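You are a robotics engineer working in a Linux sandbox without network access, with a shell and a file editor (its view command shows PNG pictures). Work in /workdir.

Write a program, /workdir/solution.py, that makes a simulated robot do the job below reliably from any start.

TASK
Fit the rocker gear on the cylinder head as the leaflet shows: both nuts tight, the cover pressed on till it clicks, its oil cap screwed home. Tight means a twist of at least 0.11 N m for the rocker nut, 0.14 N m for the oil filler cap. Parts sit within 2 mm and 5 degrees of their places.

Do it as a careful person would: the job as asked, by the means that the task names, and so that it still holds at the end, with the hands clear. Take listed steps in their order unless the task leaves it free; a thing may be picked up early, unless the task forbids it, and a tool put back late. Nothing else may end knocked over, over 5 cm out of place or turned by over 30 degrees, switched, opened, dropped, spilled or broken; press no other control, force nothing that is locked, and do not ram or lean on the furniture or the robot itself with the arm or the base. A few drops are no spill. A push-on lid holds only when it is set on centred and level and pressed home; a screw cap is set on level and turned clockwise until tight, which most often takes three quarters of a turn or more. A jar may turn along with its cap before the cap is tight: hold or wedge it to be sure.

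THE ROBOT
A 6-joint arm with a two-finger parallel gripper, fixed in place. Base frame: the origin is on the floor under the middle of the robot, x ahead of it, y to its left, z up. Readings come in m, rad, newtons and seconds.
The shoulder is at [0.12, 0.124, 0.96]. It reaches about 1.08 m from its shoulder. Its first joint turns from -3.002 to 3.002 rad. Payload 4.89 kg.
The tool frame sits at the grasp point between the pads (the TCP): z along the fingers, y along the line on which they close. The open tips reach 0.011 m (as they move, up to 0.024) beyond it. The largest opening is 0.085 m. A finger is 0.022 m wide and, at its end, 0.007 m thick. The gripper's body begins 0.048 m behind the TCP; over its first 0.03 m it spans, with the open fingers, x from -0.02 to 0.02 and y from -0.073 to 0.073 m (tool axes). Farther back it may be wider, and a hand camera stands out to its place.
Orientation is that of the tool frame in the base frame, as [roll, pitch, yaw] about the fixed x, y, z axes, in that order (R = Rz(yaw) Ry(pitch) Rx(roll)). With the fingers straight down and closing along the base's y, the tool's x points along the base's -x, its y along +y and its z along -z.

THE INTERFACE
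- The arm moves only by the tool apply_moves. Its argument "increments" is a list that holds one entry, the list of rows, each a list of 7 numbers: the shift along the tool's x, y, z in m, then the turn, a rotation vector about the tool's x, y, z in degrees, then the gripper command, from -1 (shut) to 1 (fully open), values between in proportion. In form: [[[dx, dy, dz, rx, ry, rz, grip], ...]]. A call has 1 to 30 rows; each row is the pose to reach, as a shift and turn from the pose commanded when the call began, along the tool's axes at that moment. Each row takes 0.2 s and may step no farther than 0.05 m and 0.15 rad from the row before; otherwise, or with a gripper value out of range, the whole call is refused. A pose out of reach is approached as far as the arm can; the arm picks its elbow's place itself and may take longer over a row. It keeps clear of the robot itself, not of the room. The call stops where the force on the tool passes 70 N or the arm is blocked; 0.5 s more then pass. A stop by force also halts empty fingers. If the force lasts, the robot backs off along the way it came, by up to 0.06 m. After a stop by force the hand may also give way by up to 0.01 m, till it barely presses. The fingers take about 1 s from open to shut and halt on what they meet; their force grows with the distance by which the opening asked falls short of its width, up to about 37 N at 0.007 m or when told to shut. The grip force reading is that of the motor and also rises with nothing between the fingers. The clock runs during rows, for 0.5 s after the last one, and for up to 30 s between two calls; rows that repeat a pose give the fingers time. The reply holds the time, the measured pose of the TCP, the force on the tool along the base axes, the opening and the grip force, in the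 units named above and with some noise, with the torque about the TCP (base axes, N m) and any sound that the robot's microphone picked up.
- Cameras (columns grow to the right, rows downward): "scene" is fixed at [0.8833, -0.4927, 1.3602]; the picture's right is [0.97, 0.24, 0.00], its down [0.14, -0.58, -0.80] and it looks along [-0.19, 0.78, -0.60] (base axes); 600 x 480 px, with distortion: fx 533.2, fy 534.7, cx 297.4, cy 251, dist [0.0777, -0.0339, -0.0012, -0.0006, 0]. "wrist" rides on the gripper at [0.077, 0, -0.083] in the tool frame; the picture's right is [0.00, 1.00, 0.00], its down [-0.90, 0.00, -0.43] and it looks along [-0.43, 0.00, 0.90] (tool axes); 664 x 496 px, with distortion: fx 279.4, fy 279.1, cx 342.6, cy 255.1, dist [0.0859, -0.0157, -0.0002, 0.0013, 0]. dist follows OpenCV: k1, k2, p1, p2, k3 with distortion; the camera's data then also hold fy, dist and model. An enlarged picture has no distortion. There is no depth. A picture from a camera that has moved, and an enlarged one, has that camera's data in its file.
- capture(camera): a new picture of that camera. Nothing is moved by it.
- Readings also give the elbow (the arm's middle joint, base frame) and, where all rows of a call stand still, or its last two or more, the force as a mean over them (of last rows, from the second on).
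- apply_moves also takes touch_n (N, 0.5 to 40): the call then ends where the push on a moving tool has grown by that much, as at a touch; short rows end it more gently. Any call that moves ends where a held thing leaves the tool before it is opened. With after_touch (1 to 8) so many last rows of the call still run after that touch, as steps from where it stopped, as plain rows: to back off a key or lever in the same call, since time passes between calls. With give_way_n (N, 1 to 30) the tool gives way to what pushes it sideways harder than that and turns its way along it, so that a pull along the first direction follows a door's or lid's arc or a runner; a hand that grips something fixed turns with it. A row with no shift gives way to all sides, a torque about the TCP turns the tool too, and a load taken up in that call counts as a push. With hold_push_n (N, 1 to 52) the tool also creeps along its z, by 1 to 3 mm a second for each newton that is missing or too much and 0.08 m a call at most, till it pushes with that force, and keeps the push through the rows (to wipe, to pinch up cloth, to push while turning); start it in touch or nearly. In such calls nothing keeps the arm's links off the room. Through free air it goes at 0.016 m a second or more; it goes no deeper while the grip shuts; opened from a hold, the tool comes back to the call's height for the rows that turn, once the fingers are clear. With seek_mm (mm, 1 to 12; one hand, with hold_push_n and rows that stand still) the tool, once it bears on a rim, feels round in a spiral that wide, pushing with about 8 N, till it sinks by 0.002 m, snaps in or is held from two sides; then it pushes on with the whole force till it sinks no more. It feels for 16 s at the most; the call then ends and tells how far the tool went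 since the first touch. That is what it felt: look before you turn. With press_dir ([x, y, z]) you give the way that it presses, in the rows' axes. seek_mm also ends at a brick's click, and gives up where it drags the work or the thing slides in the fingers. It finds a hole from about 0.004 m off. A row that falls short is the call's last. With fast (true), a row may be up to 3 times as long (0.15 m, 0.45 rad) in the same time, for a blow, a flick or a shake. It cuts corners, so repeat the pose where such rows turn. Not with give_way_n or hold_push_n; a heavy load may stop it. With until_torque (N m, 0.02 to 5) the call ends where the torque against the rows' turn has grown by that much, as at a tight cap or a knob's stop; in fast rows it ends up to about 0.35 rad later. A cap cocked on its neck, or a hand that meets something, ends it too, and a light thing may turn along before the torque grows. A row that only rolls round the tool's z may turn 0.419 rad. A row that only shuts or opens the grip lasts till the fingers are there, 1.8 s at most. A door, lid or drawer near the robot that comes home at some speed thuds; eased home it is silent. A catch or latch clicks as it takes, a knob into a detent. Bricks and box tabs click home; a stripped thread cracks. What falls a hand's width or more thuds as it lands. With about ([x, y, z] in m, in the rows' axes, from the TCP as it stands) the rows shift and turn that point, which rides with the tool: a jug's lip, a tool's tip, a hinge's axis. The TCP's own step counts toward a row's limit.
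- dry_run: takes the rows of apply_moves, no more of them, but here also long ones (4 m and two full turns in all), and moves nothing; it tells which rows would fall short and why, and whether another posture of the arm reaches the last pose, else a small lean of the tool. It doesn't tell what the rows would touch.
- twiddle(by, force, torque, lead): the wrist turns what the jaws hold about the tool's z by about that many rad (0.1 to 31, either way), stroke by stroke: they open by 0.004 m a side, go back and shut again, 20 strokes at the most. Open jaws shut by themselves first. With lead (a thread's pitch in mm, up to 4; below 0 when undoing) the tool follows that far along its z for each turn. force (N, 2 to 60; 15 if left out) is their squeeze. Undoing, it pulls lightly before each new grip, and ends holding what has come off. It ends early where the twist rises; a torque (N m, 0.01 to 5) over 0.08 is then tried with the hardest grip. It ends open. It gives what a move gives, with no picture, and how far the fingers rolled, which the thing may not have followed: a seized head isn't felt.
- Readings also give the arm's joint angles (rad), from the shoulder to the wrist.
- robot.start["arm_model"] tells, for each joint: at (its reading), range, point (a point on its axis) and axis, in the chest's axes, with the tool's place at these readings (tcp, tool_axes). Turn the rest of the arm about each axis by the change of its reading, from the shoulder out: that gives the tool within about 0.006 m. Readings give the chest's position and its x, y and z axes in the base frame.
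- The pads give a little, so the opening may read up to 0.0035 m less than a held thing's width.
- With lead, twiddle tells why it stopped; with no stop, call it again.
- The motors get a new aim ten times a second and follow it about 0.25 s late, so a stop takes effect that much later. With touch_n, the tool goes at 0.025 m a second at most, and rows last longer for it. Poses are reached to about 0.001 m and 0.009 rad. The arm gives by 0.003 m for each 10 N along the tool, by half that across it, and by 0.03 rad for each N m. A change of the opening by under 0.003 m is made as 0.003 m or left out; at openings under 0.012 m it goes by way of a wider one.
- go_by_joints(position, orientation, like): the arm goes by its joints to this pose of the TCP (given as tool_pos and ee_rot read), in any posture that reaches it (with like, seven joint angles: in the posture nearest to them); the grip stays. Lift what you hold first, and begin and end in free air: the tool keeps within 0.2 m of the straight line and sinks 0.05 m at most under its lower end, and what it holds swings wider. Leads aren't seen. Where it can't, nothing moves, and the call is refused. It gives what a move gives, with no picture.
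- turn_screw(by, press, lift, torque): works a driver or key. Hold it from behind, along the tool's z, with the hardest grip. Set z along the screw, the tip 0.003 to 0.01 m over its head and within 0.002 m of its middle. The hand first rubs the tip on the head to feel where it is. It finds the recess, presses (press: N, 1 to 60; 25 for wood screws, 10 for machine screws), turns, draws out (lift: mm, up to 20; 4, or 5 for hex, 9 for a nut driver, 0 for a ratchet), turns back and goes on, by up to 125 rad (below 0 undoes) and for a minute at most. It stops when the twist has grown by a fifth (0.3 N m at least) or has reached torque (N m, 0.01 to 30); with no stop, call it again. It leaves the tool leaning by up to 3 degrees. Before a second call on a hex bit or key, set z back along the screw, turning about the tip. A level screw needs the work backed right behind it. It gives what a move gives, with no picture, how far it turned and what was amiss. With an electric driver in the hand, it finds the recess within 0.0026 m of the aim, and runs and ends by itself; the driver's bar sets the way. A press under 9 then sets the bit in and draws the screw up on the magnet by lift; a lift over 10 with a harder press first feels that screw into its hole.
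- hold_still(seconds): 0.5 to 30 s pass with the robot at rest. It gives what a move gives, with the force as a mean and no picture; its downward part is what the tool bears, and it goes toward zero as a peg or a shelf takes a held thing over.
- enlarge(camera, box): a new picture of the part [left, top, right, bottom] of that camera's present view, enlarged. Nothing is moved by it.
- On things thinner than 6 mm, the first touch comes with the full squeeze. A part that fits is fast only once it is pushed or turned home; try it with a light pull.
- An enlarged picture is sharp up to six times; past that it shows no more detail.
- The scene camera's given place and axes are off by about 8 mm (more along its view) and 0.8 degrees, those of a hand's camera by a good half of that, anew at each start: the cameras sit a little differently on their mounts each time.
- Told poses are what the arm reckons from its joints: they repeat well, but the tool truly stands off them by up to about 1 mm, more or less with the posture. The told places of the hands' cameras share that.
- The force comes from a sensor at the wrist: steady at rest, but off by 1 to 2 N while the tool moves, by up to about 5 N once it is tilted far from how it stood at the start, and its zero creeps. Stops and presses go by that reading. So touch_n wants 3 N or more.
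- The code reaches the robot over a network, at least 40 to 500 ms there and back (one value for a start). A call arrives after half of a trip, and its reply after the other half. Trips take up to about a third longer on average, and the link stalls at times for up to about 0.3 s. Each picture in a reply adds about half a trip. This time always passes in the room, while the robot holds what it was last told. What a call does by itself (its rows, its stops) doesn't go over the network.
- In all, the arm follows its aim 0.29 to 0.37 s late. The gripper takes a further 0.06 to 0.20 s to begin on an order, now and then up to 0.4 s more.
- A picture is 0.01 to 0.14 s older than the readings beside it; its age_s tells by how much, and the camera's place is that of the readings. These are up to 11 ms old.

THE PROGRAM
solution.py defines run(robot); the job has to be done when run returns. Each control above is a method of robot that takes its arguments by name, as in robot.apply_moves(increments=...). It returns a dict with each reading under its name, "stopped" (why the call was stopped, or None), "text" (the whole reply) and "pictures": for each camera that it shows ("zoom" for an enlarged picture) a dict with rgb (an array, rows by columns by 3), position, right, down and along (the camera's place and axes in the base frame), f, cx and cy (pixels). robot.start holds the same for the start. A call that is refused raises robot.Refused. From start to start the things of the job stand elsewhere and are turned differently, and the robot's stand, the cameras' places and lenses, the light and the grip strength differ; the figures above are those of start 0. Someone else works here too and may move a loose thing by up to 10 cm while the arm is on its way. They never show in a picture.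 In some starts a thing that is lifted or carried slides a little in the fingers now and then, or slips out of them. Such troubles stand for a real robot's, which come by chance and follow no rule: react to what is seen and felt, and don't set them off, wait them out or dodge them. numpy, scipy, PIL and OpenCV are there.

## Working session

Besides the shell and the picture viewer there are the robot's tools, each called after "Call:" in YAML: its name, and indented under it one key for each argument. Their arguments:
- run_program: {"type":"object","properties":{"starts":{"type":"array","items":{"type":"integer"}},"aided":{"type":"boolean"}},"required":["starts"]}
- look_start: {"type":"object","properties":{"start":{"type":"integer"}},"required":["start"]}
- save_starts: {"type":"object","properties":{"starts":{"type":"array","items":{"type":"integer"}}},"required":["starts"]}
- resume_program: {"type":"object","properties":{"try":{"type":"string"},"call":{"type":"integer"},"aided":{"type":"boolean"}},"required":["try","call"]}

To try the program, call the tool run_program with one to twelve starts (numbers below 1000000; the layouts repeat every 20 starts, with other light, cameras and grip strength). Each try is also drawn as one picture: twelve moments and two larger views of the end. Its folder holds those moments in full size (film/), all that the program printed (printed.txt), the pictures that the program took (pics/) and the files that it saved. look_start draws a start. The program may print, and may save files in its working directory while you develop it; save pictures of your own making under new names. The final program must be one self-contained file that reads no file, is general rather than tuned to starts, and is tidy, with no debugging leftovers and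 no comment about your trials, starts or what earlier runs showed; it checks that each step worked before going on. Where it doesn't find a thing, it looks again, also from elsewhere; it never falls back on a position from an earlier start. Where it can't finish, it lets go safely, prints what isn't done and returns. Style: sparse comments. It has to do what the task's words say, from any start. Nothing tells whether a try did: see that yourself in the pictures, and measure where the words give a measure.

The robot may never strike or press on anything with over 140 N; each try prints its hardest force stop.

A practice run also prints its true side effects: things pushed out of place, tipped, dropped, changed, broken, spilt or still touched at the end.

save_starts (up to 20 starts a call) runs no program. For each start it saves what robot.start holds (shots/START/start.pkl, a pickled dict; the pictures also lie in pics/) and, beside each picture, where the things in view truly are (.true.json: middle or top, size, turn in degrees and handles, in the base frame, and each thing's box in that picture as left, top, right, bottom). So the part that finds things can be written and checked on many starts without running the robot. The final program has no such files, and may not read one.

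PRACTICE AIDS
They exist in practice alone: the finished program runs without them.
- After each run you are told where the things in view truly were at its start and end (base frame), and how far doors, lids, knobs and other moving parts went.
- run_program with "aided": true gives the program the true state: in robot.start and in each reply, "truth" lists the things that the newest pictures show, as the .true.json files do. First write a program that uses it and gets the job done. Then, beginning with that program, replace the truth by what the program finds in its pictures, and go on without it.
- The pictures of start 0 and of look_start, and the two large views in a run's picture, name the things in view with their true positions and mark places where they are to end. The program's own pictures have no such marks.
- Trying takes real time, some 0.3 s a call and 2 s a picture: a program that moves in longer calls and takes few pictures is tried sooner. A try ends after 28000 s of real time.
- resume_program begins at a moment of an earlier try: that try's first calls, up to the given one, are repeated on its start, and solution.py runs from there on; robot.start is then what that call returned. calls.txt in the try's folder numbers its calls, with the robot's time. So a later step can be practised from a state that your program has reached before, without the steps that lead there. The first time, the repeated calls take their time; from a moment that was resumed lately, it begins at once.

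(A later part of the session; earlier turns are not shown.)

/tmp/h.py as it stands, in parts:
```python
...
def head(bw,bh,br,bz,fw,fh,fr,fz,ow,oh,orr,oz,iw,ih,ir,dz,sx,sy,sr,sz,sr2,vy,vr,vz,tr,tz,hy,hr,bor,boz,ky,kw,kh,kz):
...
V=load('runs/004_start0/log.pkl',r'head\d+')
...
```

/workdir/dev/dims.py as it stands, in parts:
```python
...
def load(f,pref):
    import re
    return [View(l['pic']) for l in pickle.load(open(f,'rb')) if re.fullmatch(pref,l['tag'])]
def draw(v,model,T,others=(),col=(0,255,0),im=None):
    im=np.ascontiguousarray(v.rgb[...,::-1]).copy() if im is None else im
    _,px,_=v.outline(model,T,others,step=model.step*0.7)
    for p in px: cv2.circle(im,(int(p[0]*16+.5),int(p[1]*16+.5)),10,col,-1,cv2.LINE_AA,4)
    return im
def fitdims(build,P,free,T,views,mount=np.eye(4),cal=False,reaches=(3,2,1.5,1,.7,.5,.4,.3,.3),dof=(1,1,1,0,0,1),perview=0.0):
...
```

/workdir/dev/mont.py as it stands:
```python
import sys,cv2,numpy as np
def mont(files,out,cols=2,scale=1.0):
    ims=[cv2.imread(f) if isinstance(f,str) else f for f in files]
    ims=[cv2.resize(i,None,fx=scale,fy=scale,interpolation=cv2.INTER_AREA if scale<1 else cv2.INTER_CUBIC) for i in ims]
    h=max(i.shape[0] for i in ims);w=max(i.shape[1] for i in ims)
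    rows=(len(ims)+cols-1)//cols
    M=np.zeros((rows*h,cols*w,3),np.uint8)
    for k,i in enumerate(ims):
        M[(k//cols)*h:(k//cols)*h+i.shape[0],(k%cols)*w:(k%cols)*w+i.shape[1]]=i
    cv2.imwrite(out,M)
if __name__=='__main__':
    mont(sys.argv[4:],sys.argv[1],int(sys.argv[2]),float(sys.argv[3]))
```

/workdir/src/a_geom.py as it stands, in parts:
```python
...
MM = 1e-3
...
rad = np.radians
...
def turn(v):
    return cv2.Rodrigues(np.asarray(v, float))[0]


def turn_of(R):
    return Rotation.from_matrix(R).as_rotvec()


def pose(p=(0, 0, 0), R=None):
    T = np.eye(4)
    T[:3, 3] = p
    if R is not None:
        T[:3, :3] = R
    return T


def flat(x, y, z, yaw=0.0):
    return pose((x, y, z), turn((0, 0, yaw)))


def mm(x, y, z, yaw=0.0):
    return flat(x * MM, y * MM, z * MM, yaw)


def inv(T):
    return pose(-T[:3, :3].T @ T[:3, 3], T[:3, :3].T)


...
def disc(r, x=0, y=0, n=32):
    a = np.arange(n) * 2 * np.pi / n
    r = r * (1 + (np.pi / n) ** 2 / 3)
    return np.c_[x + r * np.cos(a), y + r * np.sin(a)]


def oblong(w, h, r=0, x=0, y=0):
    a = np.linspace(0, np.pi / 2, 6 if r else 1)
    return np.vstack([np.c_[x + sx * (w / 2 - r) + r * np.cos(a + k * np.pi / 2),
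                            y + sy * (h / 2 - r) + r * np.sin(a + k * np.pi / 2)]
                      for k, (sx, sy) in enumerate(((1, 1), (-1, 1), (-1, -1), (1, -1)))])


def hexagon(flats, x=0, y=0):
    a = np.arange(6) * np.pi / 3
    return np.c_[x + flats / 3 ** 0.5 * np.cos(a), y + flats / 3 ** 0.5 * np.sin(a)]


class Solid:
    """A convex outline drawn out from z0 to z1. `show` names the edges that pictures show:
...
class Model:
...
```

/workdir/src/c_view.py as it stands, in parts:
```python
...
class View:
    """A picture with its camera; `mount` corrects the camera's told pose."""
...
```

View /tmp/m1.png

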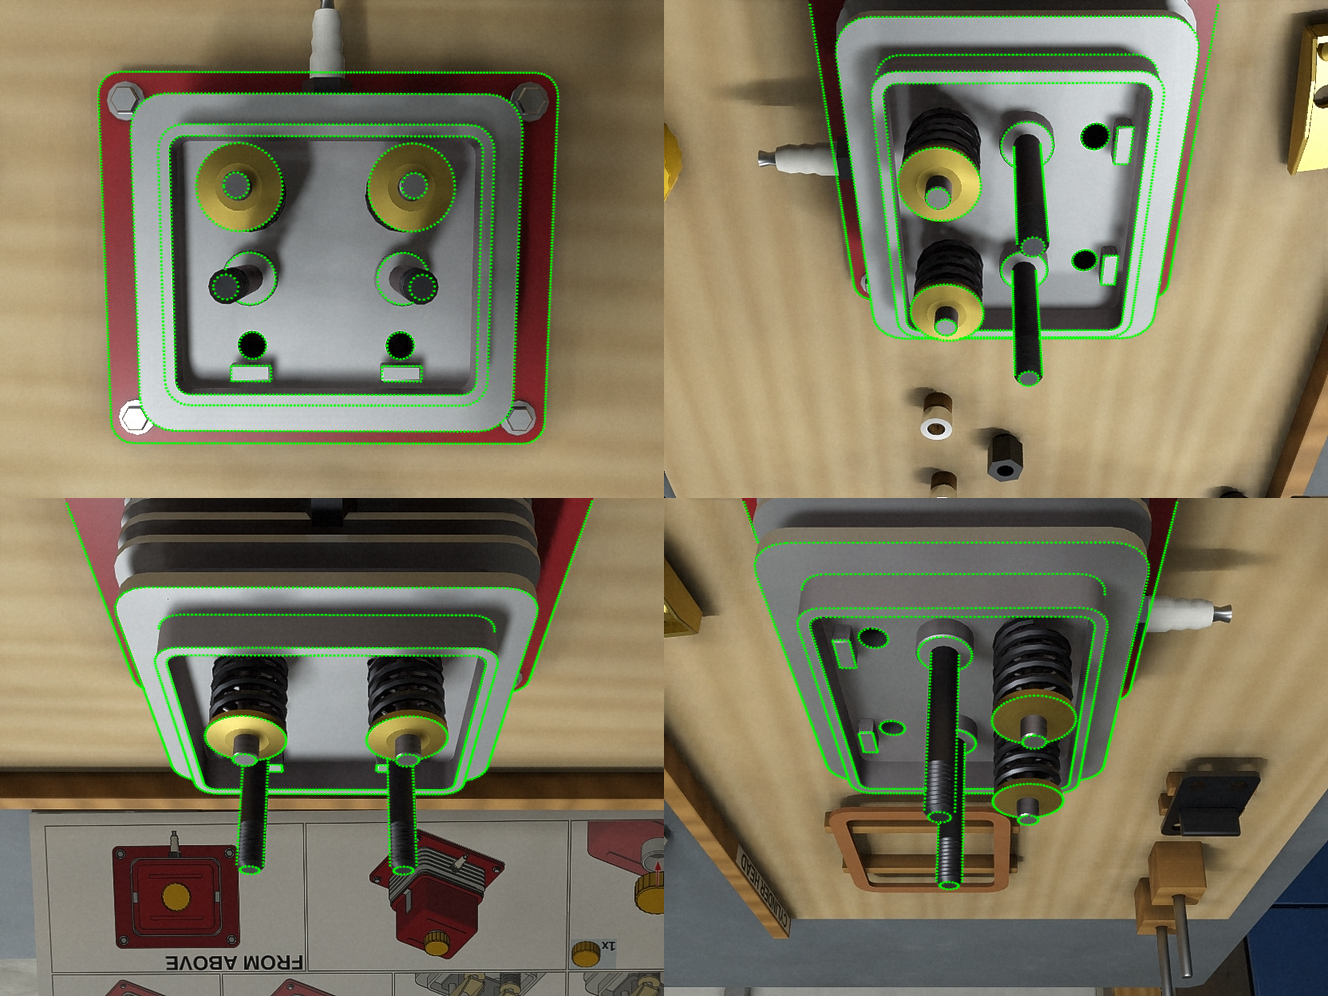

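```bash
cd /workdir; cat > /tmp/h2.py <<'EOF'
exec(open('/tmp/h.py').read().split("P,T,mount=fitdims")[0])
P,T,mount=pickle.load(open('/tmp/head.pkl','rb'))
P.update(bw=160,bh=132,br=8,bz=8,fw=112,fh=98,fr=10,fz=60,ow=92,oh=78,orr=7,oz=71,iw=86,ih=72,ir=4,dz=60,sx=22,sy=3,vy=-21,hy=23)
P,T,mount=fitdims(head,P,['sr','sz','sr2','vr','vz','tr','tz','hr','bor','boz','ky','kw','kh','kz'],T,V,mount,cal=True,reaches=(1,.7,.5,.4),perview=0.0005)
pickle.dump((P,T,mount),open('/tmp/head2.pkl','wb'))
EOF
python3 /tmp/h2.py
cat > /tmp/p.py <<'EOF'
exec(open('/workdir/dev/dims.py').read())
_,_,mount=pickle.load(open('/tmp/head2.pkl','rb'))
F='runs/004_start0/log.pkl'; ims=[]
def do(name,build,P,T,fix=(),show=(0,1),**kw):
    print('==',name); V=load(F,name+r'\d+')
    P,T,_=fitdims(build,P,[],T,V,mount,reaches=(3,2),**kw)
    P,T,_=fitdims(build,P,[k for k in P if k not in fix],T,V,mount,reaches=(2,2,1.5,1,.7,.5,.4,.3),perview=0.00015,**kw)
    ims.extend(draw(V[i],build(**P),T) for i in show)
def plate(w,h,r,t,hx,hy,hr,fw,fh,fz,fc):
    return Model(Solid(oblong(w,h,r),0,t,'tb',holes=[Solid(disc(hr,a*hx,b*hy),0,t,'tb') for a in(-1,1) for b in(-1,1)]),Solid(oblong(fw,fh,1),t,fz-fc,'bs'),Solid(oblong(fw,fh,1),fz-fc,fz,'t',top=oblong(fw-2*fc,fh-2*fc,.3)))
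do('plate',plate,dict(w=64,h=38,r=6,t=3,hx=22,hy=10,hr=4.2,fw=4,fh=30,fz=19,fc=1),flat(.506,.343,.7415,rad(-45)),fix=['fc'],show=(1,3))
def gasket(w,h,r,iw,ih,ir,t):
    return Model(Solid(oblong(w,h,r),0,t,'tb',holes=[Solid(oblong(iw,ih,ir),0,t,'tb')]),step=2)
do('gasket',gasket,dict(w=111,h=97,r=12,iw=93,ih=79,ir=6,t=3),flat(.569,.491,.7415,rad(-45)),show=(2,))
def rod(r,r2,c,bw,bz):
    return Model(Solid(disc(r),bz,80-c,'s'),Solid(disc(r),80-c,80,'t',top=disc(r2)),Solid(oblong(bw,bw,2),0,bz,'t'))
do('rod',rod,dict(r=3.5,r2=3,c=.6,bw=30,bz=32),flat(.449,.4,.7315,rad(-45)),fix=['c'],show=(1,))
def ball(r,hr,z0,pr,pz):
    return Model(Solid(disc(r),z0,10,'ts',holes=[Solid(disc(hr),0,10,'t')]),Solid(disc(pr),-8,pz,'bs'),step=.6)
do('ball',ball,dict(r=7.5,hr=4.2,z0=3,pr=7,pz=0),flat(.831,.138,.7395,0),dof=(1,1,1,0,0,0),fix=['pz','z0'],show=(1,))
def nut(af,hr,z0,cr,h):
    return Model(Solid(hexagon(af),z0,h,'tsb',holes=[Solid(disc(hr),0,h,'t')]),Solid(disc(cr),0,z0,'bs'),step=.6)
do('nut',nut,dict(af=16,hr=4,z0=3,cr=7,h=19),flat(.833,.182,.7315,rad(59)),show=(1,))
def cap(r,r2,h,c):
    return Model(Solid(disc(r),0,h-c,'sb'),Solid(disc(r),h-c,h,'t',top=disc(r2)))
do('cap',cap,dict(r=19,r2=18,h=17,c=1),flat(.614,.2,.7315,0),dof=(1,1,1,0,0,0),fix=['c'],show=(1,))
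def cover(w,h,r,t,bw,bh,tw,th,cr,tz,nr,ni,nz,n2,rw,ry):
    return Model(Solid(oblong(w,h,r),0,t,'t'),Solid(oblong(bw,bh,cr),t,tz-3,'bs',top=oblong(tw,th,cr)),Solid(oblong(tw,th,cr),tz-3,tz,'s',top=oblong(tw-4,th-4,cr-2)),
      Solid(disc(nr),tz,nz-1,'sb'),Solid(disc(nr),nz-1,nz,'t',top=disc(n2),holes=[Solid(disc(ni),nz-1,nz,'t')]),*[Solid(oblong(rw,3,0,0,s*ry),tz,tz+1,'t') for s in(-1,1)],step=1.5)
do('cover',cover,dict(w=111,h=97,r=12,t=2,bw=98,bh=84,tw=98,th=84,cr=8,tz=68,nr=15,ni=12,nz=84,n2=14,rw=66,ry=27),flat(.965,.108,.7315,rad(27)),show=(0,1))
mont(ims,'/tmp/m1.png',3,0.95)
EOF
time python3 /tmp/p.py | grep -v '^ *\['
```

```text
med res mm 0.05232169923278147 n 13686 inl 0.7198831315907792
T [706.2  311.9  731.34] [  0.     0.   -44.99] tilt 0.0
sr=3.82, sz=116.00, sr2=2.78, vr=10.99, vz=87.45, tr=3.06, tz=94.19, hr=4.04, bor=7.39, boz=65.75, ky=30.60, kw=11.66, kh=4.58, kz=65.63
mount [2.88 2.63 4.93] [ 0.136  0.049 -0.004]
[[-0.01  0.02  0.03  0.01  0.02  0.02]
 [ 0.02 -0.03 -0.21 -0.02  0.05 -0.  ]
 [-0.03  0.   -0.05  0.06 -0.    0.01]
 [-0.09 -0.09  0.07  0.04  0.03  0.01]
 [-0.05  0.01 -0.01  0.06 -0.01 -0.02]
 [ 0.06 -0.1   0.29  0.03  0.01  0.03]
 [-0.07 -0.09 -0.07 -0.05 -0.01  0.02]
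 [ 0.04  0.37  0.16 -0.03  0.01  0.01]
 [-0.05  0.03 -0.02 -0.02 -0.06 -0.02]
 [ 0.07  0.03 -0.1  -0.02 -0.01 -0.04]
 [ 0.11 -0.15 -0.09 -0.07 -0.05 -0.01]]
== plate
med res mm 0.178633917499279 n 2410 inl 0.4268408792682611
T [504.76 343.53 741.77] [  0.     0.   -45.01] tilt 0.0

med res mm 0.0236215082827669 n 2405 inl 0.8713856940012039
T [504.7  343.61 741.88] [  0.     0.   -44.99] tilt 0.0
w=63.90, h=37.97, r=5.05, t=2.91, hx=21.96, hy=9.98, hr=4.22, fw=3.60, fh=29.55, fz=18.89
== gasket
med res mm 0.14447984449859683 n 1607 inl 0.5149669199740406
T [568.31 491.93 741.8 ] [  0.   0. -45.] tilt 0.0

med res mm 0.027119615436218276 n 1610 inl 0.9128434742647753
T [568.34 492.01 741.57] [  0.     0.   -44.99] tilt 0.0
w=111.41, h=97.40, r=14.07, iw=93.25, ih=79.21, ir=4.97, t=2.94
== rod
med res mm 0.5103363073868488 n 559 inl 0.14483881157603393
T [448.54 400.23 730.38] [  0.     0.   -41.83] tilt 0.0

med res mm 0.02021502986517136 n 537 inl 0.9507249466476745
T [448.1  400.08 731.48] [  0.     0.   -45.01] tilt 0.0
r=3.43, r2=2.90, bw=27.99, bz=30.28
== ball
med res mm 0.05907165103013571 n 494 inl 0.8511163317594084
T [830.03 138.69 739.66] [0. 0. 0.] tilt 0.0

med res mm 0.012545134783889848 n 492 inl 0.9631186556575274
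T [830.05 138.68 739.64] [0. 0. 0.] tilt 0.0
r=7.48, hr=4.26, pr=6.94
== nut
med res mm 0.11953925857662406 n 660 inl 0.6218053898078783
T [831.92 183.38 731.23] [ 0.    0.   58.57] tilt 0.0

med res mm 0.011220293357906056 n 670 inl 0.9519339418333204
T [831.91 183.32 731.34] [ 0.    0.   58.99] tilt 0.0
af=16.04, hr=4.30, z0=2.91(?), cr=6.83(?), h=18.96(?)
== cap
med res mm 0.24627153883050207 n 568 inl 0.3257042253521127
T [614.03 200.93 731.06] [0. 0. 0.] tilt 0.0

med res mm 0.11055944622921333 n 562 inl 0.5171803430338545
T [613.84 201.05 731.7 ] [0. 0. 0.] tilt 0.0
r=19.46, r2=17.59, h=16.53
== cover
med res mm 0.309830470108665 n 2738 inl 0.24301480071484088
T [964.24 108.89 731.66] [ 0.    0.   26.41] tilt 0.0

med res mm 0.08176520057501617 n 2725 inl 0.5588186672135935
T [964.05 108.94 731.69] [ 0.    0.   26.66] tilt 0.0
w=111.11, h=96.97, r=13.90, t=1.92(?), bw=97.28, bh=82.97, tw=96.63, th=83.11, cr=7.13, tz=67.88(?), nr=14.79, ni=11.59, nz=84.20(?), n2=14.08, rw=66.00, ry=26.97
real	0m11.403s
user	0m14.968s
sys	0m0.617s
```

View /tmp/m1.png

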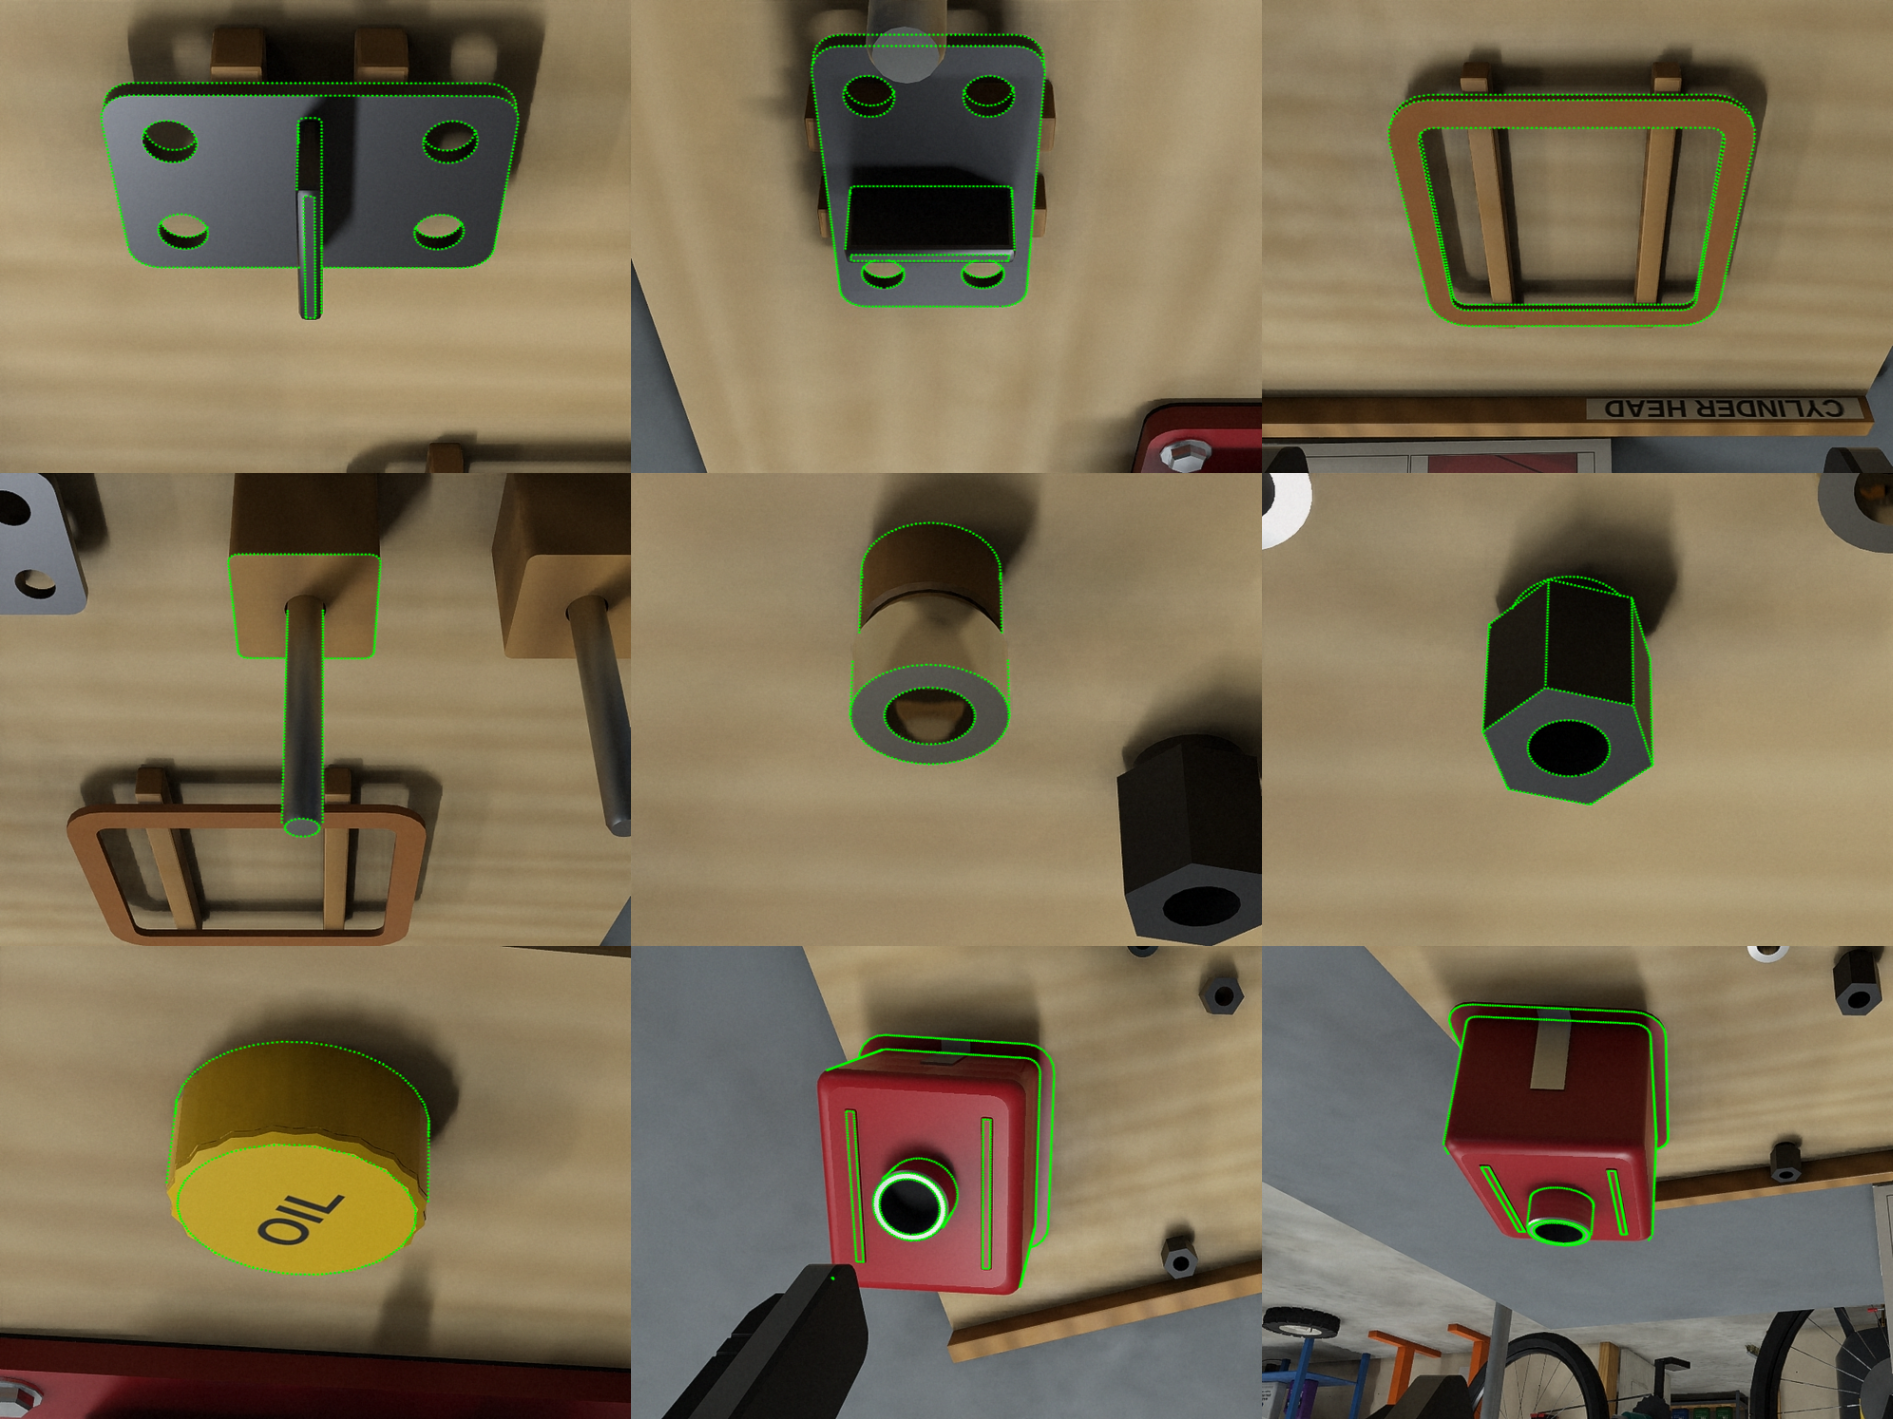

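```bash
cd /workdir; cat > /tmp/p2.py <<'EOF'
exec(open('/workdir/dev/dims.py').read())
_,_,mount=pickle.load(open('/tmp/head2.pkl','rb'))
F='runs/004_start0/log.pkl'; ims=[]
SIDE=pose(R=np.array([[0,0,1],[1,0,0],[0,1,0.]]))
def arm(y0,y1,w,wi,f0,f1,hr,ya,yb,h,h0,h1,ew,eh,fy0,dr,dy):
    prof=np.array([(y0,f0),(y1,f0),(y1,h1),(yb,h),(ya,h),(y0,h0)])
    return Model(Solid(oblong(2*wi,y1-fy0,0,0,(fy0+y1)/2),f0,f1,'t',holes=[Solid(disc(hr),f0,f1,'tb')]),
       Solid(prof,wi,w,'tb',frame=SIDE),Solid(prof,-w,-wi,'tb',frame=SIDE),
       Solid(oblong(2*wi,ew,0,0,y1-ew/2),f1,eh,'t'),Solid(disc(dr,0,dy),f1,f1+1,'b'),step=.7)
P=dict(y0=-29,y1=25,w=10,wi=8.4,f0=2,f1=4,hr=4.3,ya=-13,yb=9,h=16,h0=7,h1=13,ew=2,eh=12.5,fy0=-28.5,dr=5,dy=18)
V=load(F,r'arm\d+')
import itertools
best=None
for yaw in (190,10):
  for tl in (17,-17):
    T=flat(.8745,-.0505,.7355,rad(yaw))@pose(R=turn((rad(tl),0,0)))@mm(0,2,-8)
    P2,T,_=fitdims(arm,P,[],T,V,mount,reaches=(4,3,2),dof=[1]*6)
    ims.append(draw(V[0],arm(**P),T))
    pickle.dump(T,open('/tmp/T%d_%d.pkl'%(yaw,tl),'wb'))
mont(ims,'/tmp/m1.png',2,0.7)
EOF
python3 /tmp/p2.py | grep -v '^$'
```

```text
med res mm 0.3433963766366214 n 3367 inl 0.1620469500942284
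T [875.12 -55.85 727.64] [  -3.13   -7.93 -170.95] tilt 5.69
med res mm 0.28712060127728034 n 3304 inl 0.2564020910047984
T [873.22 -47.66 726.96] [  -9.6    35.44 -167.14] tilt 24.71
med res mm 0.17634162003050524 n 3203 inl 0.42015075046006806
T [872.71 -46.83 728.28] [14.36  7.11  9.37] tilt 16.01
med res mm 0.31382802242773383 n 3305 inl 0.20280203173050013
T [873.33 -48.26 725.68] [-1.06  4.73  8.44] tilt 4.84
```

View /tmp/m1.png

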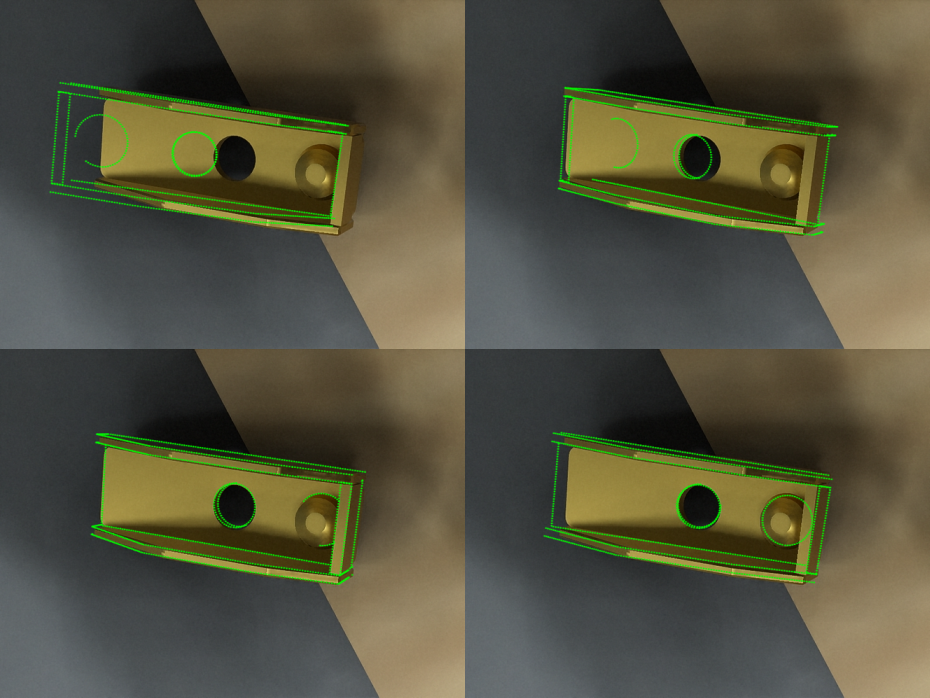

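```bash
cd /workdir; cat > /tmp/p3.py <<'EOF'
exec(open('/tmp/p2.py').read().split("import itertools")[0])
T=pickle.load(open('/tmp/T10_17.pkl','rb'))
P.update(y0=-30,y1=24,fy0=-29.5,dy=19,yb=7,ya=-15)
T=T@mm(0,0.7,0)
P,T,_=fitdims(arm,P,['y0','y1','fy0','dy','ya','yb','h0','h1','eh'],T,V,mount,reaches=(2,2,1.5,1.5,1),dof=[1]*6)
P,T,_=fitdims(arm,P,[k for k in P if k!='h'],T,V,mount,reaches=(1.5,1,1,.7,.5,.4),dof=[1]*6,perview=.00015)
ims=[draw(v,arm(**P),T) for v in V[:4]]
V=load(F,r'armb\d+')
P,T,_=fitdims(arm,P,[],flat(.7803,.3957,.7315,rad(53))@mm(0,3,0),V,mount,reaches=(3,2,1.5,1,1,.7,.5,.4),dof=[1]*6,perview=.00015)
ims+=[draw(v,arm(**P),T) for v in V[1:3]]
mont(ims,'/tmp/m1.png',3,1)
EOF
python3 /tmp/p3.py | grep -v '^ *\['
```

```text
med res mm 0.0958198503286785 n 3263 inl 0.6051442579737886
T [872.75 -46.73 728.35] [15.32  7.15  9.63] tilt 16.89
y0=-28.65, y1=25.18, fy0=-29.17, dy=18.85, ya=-8.34, yb=11.93, h0=6.90, h1=11.96, eh=12.23
med res mm 0.043595011732928866 n 3288 inl 0.7508080417629114
T [872.49 -46.62 728.19] [15.31  8.34  9.77] tilt 17.41
y0=-28.77, y1=25.03, w=10.02, wi=8.39, f0=2.41, f1=4.61, hr=4.34, ya=-8.94, yb=13.00(?), h0=7.31, h1=12.75, ew=2.12, eh=12.01, fy0=-29.15, dr=5.21, dy=17.99
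med res mm 0.04484656133593182 n 2648 inl 0.8602857692856327
T [778.06 396.29 732.4 ] [-0.55  1.67 53.29] tilt 1.69
```

View /tmp/m1.png

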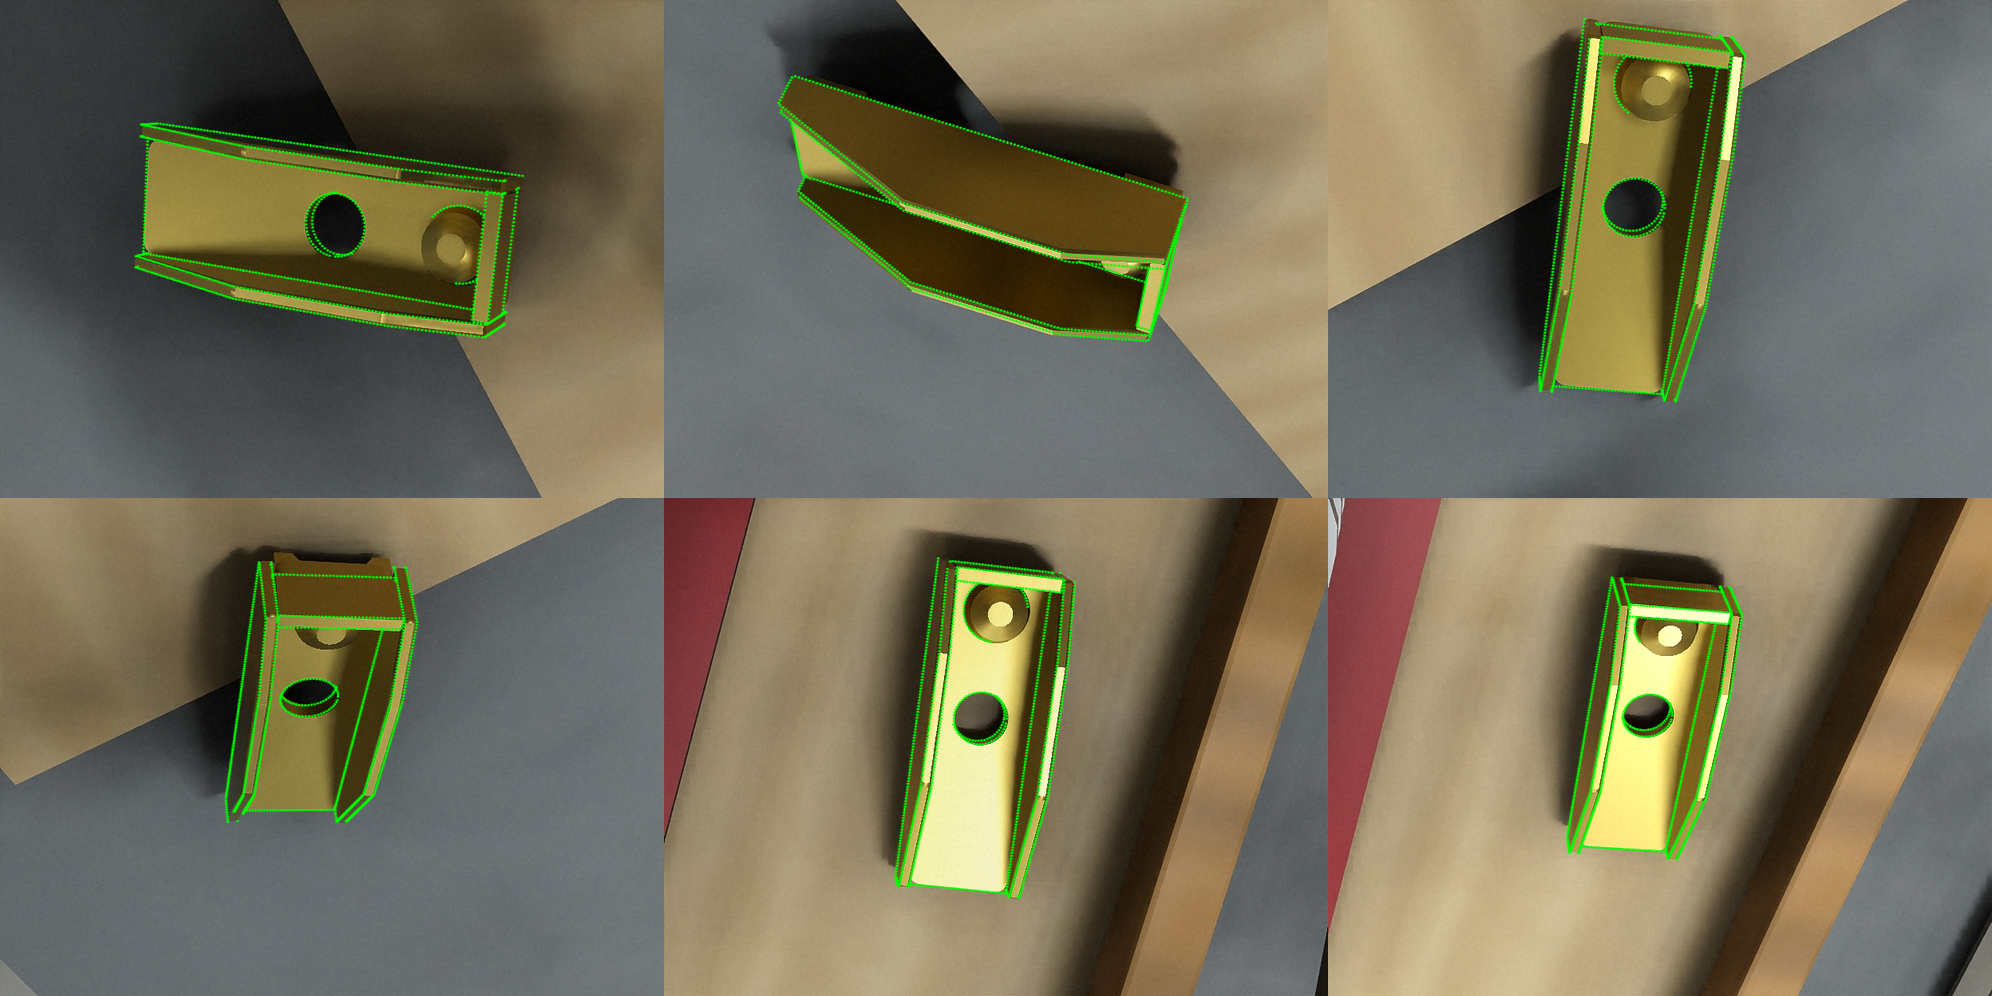

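```bash
cd /workdir; cat > /tmp/p4.py <<'EOF'
exec(open('/tmp/p2.py').read().split("def arm")[0])
def arm(y0,y1,w,wi,f0,f1,hr,ya,yb,h,h0,h1,ew,eh,fy0,dr,dy,d2,dz,wz):
    prof=np.array([(y0,wz),(y1,wz),(y1,h1),(yb,h),(ya,h),(y0,h0)])
    return Model(Solid(oblong(2*wi,y1-fy0,0,0,(fy0+y1)/2),f0,f1,'t',holes=[Solid(disc(hr),f0,f1,'tb')]),
       Solid(prof,wi,w,'tb',frame=SIDE),Solid(prof,-w,-wi,'tb',frame=SIDE),
       Solid(oblong(2*wi,ew,0,0,y1-ew/2),f1,eh,'t'),Solid(disc(dr,0,dy),f1,dz,'tb',top=disc(d2,0,dy)),step=.7)
P=dict(y0=-29, y1=25.03, w=10.02, wi=8.39, f0=2.41, f1=4.61, hr=4.34, ya=-8.94, yb=13.00,h=16, h0=7.31, h1=12.75, ew=2.12, eh=12.01, fy0=-29.15, dr=5.21, dy=20,d2=2,dz=7,wz=2.4)
V=load(F,r'armb\d+')
P,T,_=fitdims(arm,P,list(P),flat(.778,.3963,.7314,rad(53.3)),V,mount,reaches=(1.5,1.5,1,1,.7,.5,.4),dof=[1,1,0,0,0,1],perview=.0001)
ims=[draw(v,arm(**P),T) for v in V[1:3]]
V=load(F,r'arm\d+')
T=pose((.8725,-.0466,.7282),turn(rad([15.31,8.34,9.77])))
P,T,_=fitdims(arm,P,[],T,V,mount,reaches=(2,1.5,1,.7),dof=[1]*6)
P,T,_=fitdims(arm,P,[k for k in P if k not in('h','f1')],T,V,mount,reaches=(1,.7,.5,.4),dof=[1]*6,perview=.00015)
ims+=[draw(v,arm(**P),T) for v in V[1:2]]
V=load(F,r'armb\d+')
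P,T,_=fitdims(arm,P,[],flat(.778,.3963,.7314,rad(53.3)),V,mount,reaches=(1.5,1.5,1,1,.7,.5,.4),dof=[1]*6)
L={l['tag']:l for l in pickle.load(open(F,'rb'))}
def finger(o,tip):
    return Model(*[Solid(oblong(22,7,0,0,s*(o/2+3.5)),tip-37,tip,'ts') for s in(-1,1)])
for tag,o,tip in (('plate_full0',85,11),('closed',17,24)):
    l=L[tag]; v=View(l['pic'],mount); Tt=pose(l['p'],l['R'])
    print((inv(Tt)@v.told).round(4))
    im=draw(v,finger(o,tip),Tt)
    ims.append(cv2.resize(im[248:,166:498] if o<50 else im[248:,:332],None,fx=2,fy=2))
mont(ims,'/tmp/m1.png',3,1)
EOF
python3 /tmp/p4.py | grep -v '^ *\[[ -]*0\.[0-9]* .* .* .* .* .* .* .*\]XX'
```

```text
med res mm 0.03546878000394057 n 3128 inl 0.7960662946743073
T [778.18 396.45 731.4 ] [ 0.    0.   53.14] tilt 0.0
y0=-28.74, y1=24.99, w=9.93, wi=8.30, f0=5.74, f1=5.45, hr=4.37, ya=-8.13(?), yb=12.13(?), h=18.39, h0=9.23(?), h1=14.45(?), ew=2.16, eh=12.98, fy0=-29.07, dr=5.04, dy=20.25, d2=1.82, dz=6.67(?), wz=2.01(?)
[[-0.04 -0.21 -0.03  0.01 -0.    0.  ]
 [ 0.07 -0.14  0.01  0.01  0.   -0.  ]
 [-0.11  0.03  0.01 -0.   -0.01 -0.  ]
 [-0.25 -0.04 -0.06  0.   -0.01 -0.  ]]
med res mm 0.09656210923189343 n 3740 inl 0.5392360753573928
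T [872.66 -46.28 727.13] [15.13  6.28  9.35] tilt 16.37

med res mm 0.04046617810378595 n 3745 inl 0.6299645286792981
T [872.57 -46.36 727.19] [15.27  6.78  9.46] tilt 16.69
y0=-28.68, y1=25.04, w=9.90, wi=8.30, f0=5.65, hr=4.39, ya=-8.37, yb=12.14(?), h0=9.21, h1=14.49, ew=2.12, eh=13.11, fy0=-29.16, dr=5.35, dy=20.23, d2=1.37, dz=7.38(?), wz=2.49
[[-0.05 -0.21 -0.03  0.01 -0.   -0.  ]
 [-0.12  0.11  0.04 -0.   -0.   -0.  ]
 [ 0.06 -0.01 -0.04 -0.    0.    0.  ]
 [ 0.02 -0.22 -0.01  0.01  0.   -0.  ]
 [-0.04  0.   -0.03  0.   -0.    0.  ]]
med res mm 0.11008513333502747 n 3125 inl 0.5048277333251694
T [778.4  396.62 731.3 ] [ 0.47 -1.44 53.1 ] tilt 1.47

[[ 3.000e-04 -9.031e-01 -4.294e-01  7.530e-02]
 [ 1.000e+00  2.000e-04  1.000e-04 -5.000e-04]
 [-0.000e+00 -4.294e-01  9.031e-01 -8.280e-02]
 [ 0.000e+00  0.000e+00  0.000e+00  1.000e+00]]
[[-1.000e-04 -9.022e-01 -4.314e-01  7.820e-02]
 [ 1.000e+00 -1.000e-04  1.000e-04 -3.000e-04]
 [-1.000e-04 -4.314e-01  9.022e-01 -8.260e-02]
 [ 0.000e+00  0.000e+00  0.000e+00  1.000e+00]]
```

View /tmp/m1.png

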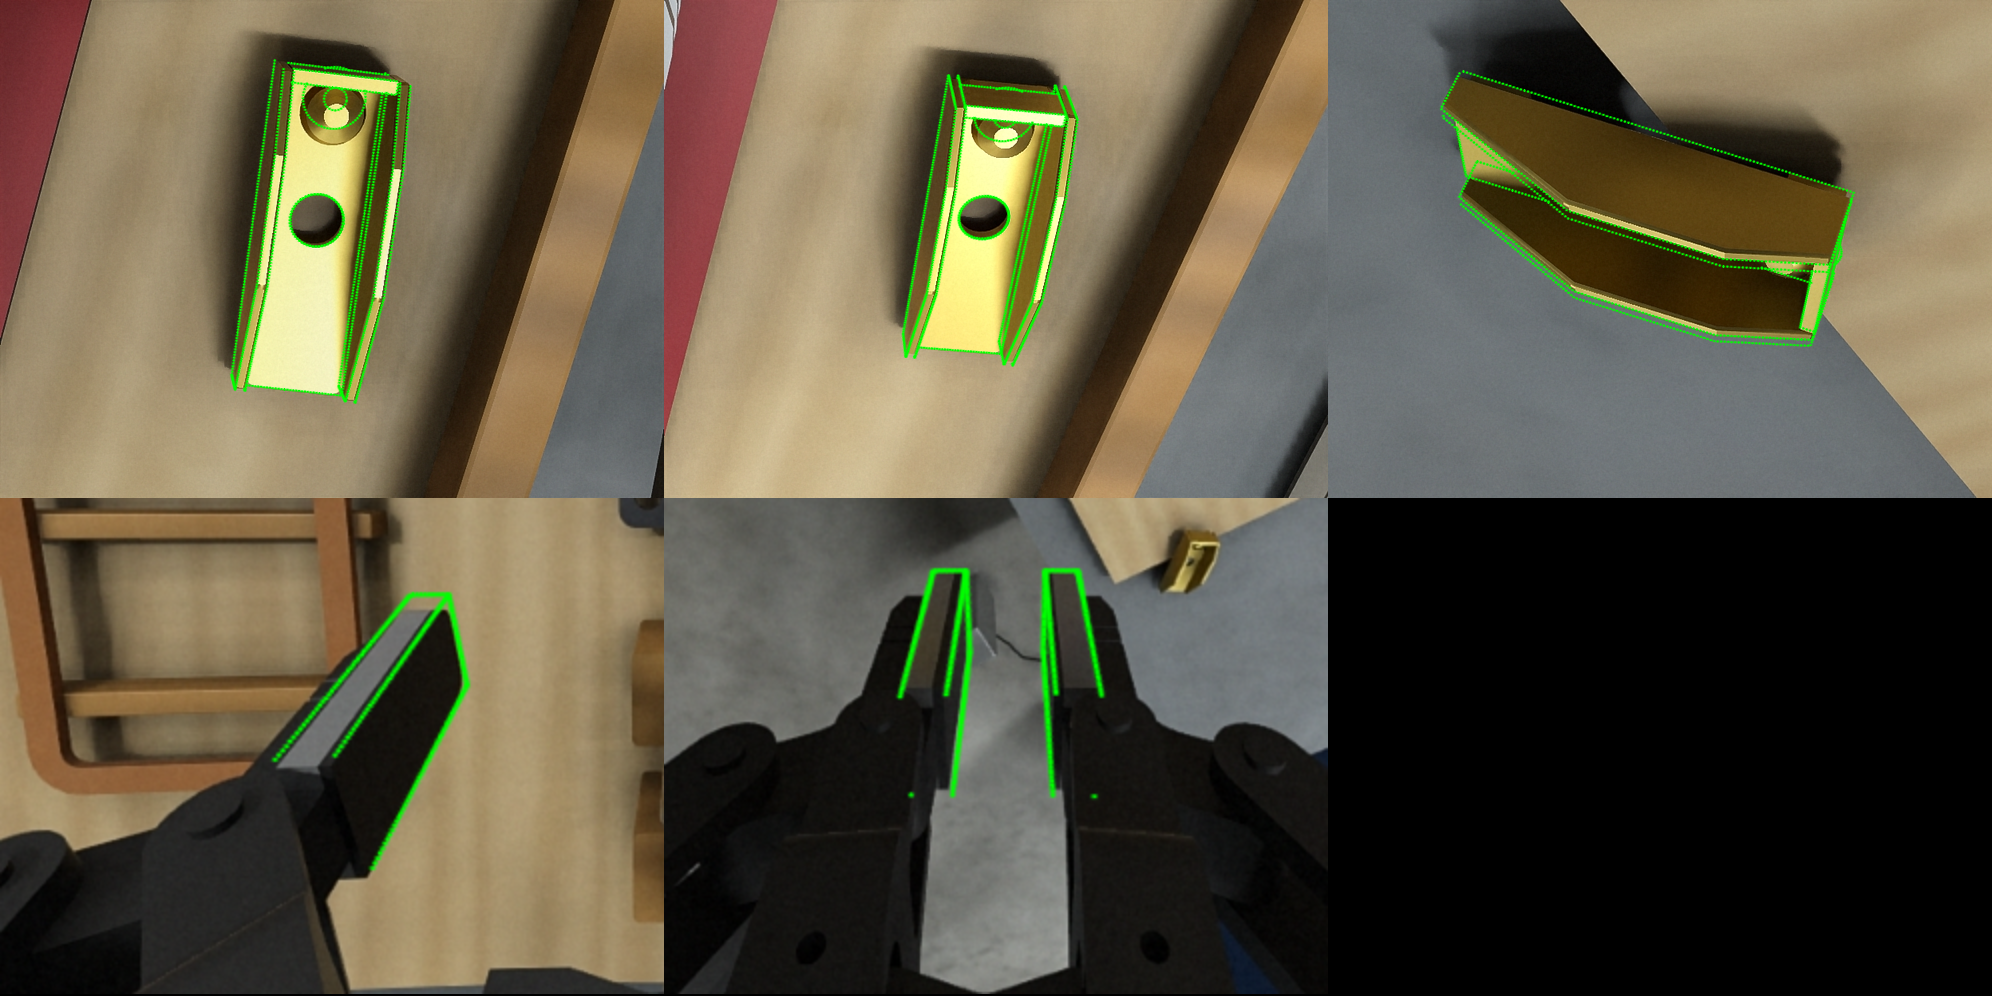

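```bash
cd /workdir; cat > /tmp/a.py <<'EOF'
exec(open('/workdir/dev/dims.py').read())
np.set_printoptions(suppress=True,precision=2,linewidth=150)
for l in pickle.load(open('runs/004_start0/log.pkl','rb'))[:52]:
    if 'full' not in l['tag']: continue
    v=View(l['pic']); M=inv(pose(l['p'],l['R']))@v.told
    print(l['tag'],M[:3,3]/MM,np.degrees(turn_of(M[:3,:3])),np.array(l['q']))
EOF
python3 /tmp/a.py
```

```text
head_full0 [ 76.53   1.41 -82.85] [-19.96 -19.98  88.36] [ 0.26  0.6   0.    1.32  1.91  1.57 -0.53]
head_full1 [ 76.41   0.96 -82.61] [-19.9  -19.99  88.32] [ 0.33  0.88  0.    0.81  1.42  1.7  -0.44]
head_full2 [ 78.05   0.24 -82.42] [-20.07 -20.06  88.33] [0.12 0.69 0.   1.16 1.66 1.34 0.88]
head_full3 [ 78.37   0.65 -83.17] [-20.04 -20.09  88.35] [0.4  0.52 0.   1.47 2.11 1.85 1.17]
head_full4 [ 78.13  -0.82 -82.71] [-20.01 -19.95  88.37] [0.29 0.6  0.   1.31 1.88 1.67 1.86]
head_full5 [ 77.65   1.27 -82.87] [-19.93 -20.05  88.36] [0.32 0.36 0.   1.81 2.56 1.69 0.29]
head_full6 [ 77.01   1.59 -82.33] [-19.96 -20.1   88.33] [-0.01  0.32  0.    2.15  3.    1.09 -0.66]
head_full7 [ 76.29   0.46 -82.68] [-19.96 -19.98  88.36] [ 0.27  0.58  0.    1.35  1.93  1.57 -1.3 ]
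head_full8 [ 75.57  -0.4  -83.15] [-19.93 -19.84  88.4 ] [ 0.27  0.56  0.    1.37  1.94  1.57 -2.09]
head_full9 [ 76.2   -0.35 -82.25] [-19.88 -19.95  88.34] [-0.    0.93  0.    0.78  1.17  1.1  -2.49]
head_full10 [ 75.31  -0.31 -83.16] [-19.94 -19.93  88.37] [ 0.41  0.54  0.    1.5   2.15  1.85 -1.96]
plate_full0 [ 75.29  -0.53 -82.85] [-19.95 -19.94  88.37] [ 0.63  0.46  0.    1.97  2.48  1.87 -1.74]
plate_full1 [ 76.74   1.53 -82.52] [-20.02 -20.05  88.31] [ 0.29  0.34  0.    2.35  3.14  1.34 -0.44]
plate_full2 [ 76.43   1.19 -82.75] [-19.92 -20.08  88.37] [ 0.48  0.63  0.    1.55  1.9   1.66 -0.29]
plate_full3 [ 78.21   0.41 -83.3 ] [-20.03 -20.03  88.37] [0.69 0.43 0.   1.95 2.44 2.07 1.46]
plate_full4 [ 77.99  -0.08 -82.7 ] [-20.05 -20.    88.38] [0.38 0.4  0.   1.93 2.33 1.57 1.16]
rod_full0 [ 78.11   0.21 -82.19] [-20.02 -20.13  88.36] [0.35 0.34 0.   1.88 2.09 1.3  1.11]
rod_full1 [ 76.92   1.23 -82.55] [-20.02 -20.03  88.31] [ 0.46  0.28  0.    2.43  3.28  1.39 -0.28]
rod_full2 [ 77.63   0.99 -82.66] [-19.99 -19.99  88.32] [0.54 0.33 0.   1.87 2.2  1.57 0.54]
gasket_full0 [ 78.26   0.22 -82.14] [-20.07 -20.02  88.41] [0.41 0.69 0.   1.42 2.   1.29 1.18]
gasket_full1 [ 76.69   1.65 -82.68] [-19.95 -20.07  88.37] [ 0.61  0.94  0.    0.91  1.56  1.62 -0.17]
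gasket_full2 [ 76.97   1.38 -82.7 ] [-19.98 -20.05  88.29] [ 0.52  0.43  0.    1.94  2.76  1.47 -0.24]
ball_full0 [ 77.95   0.39 -82.13] [-20.09 -20.08  88.43] [-0.1   1.08  0.    0.79  1.63  1.38  0.67]
ball_full1 [ 76.76   1.3  -82.36] [-19.96 -20.05  88.33] [-0.16  0.76  0.    1.64  2.78  1.09 -0.85]
ball_full2 [ 77.6    1.23 -82.4 ] [-20.   -20.12  88.41] [0.   0.93 0.   1.05 1.98 1.57 0.  ]
nut_full0 [ 77.75   1.22 -82.51] [-19.92 -20.03  88.41] [0.05 1.33 0.   0.23 1.27 1.56 0.05]
```

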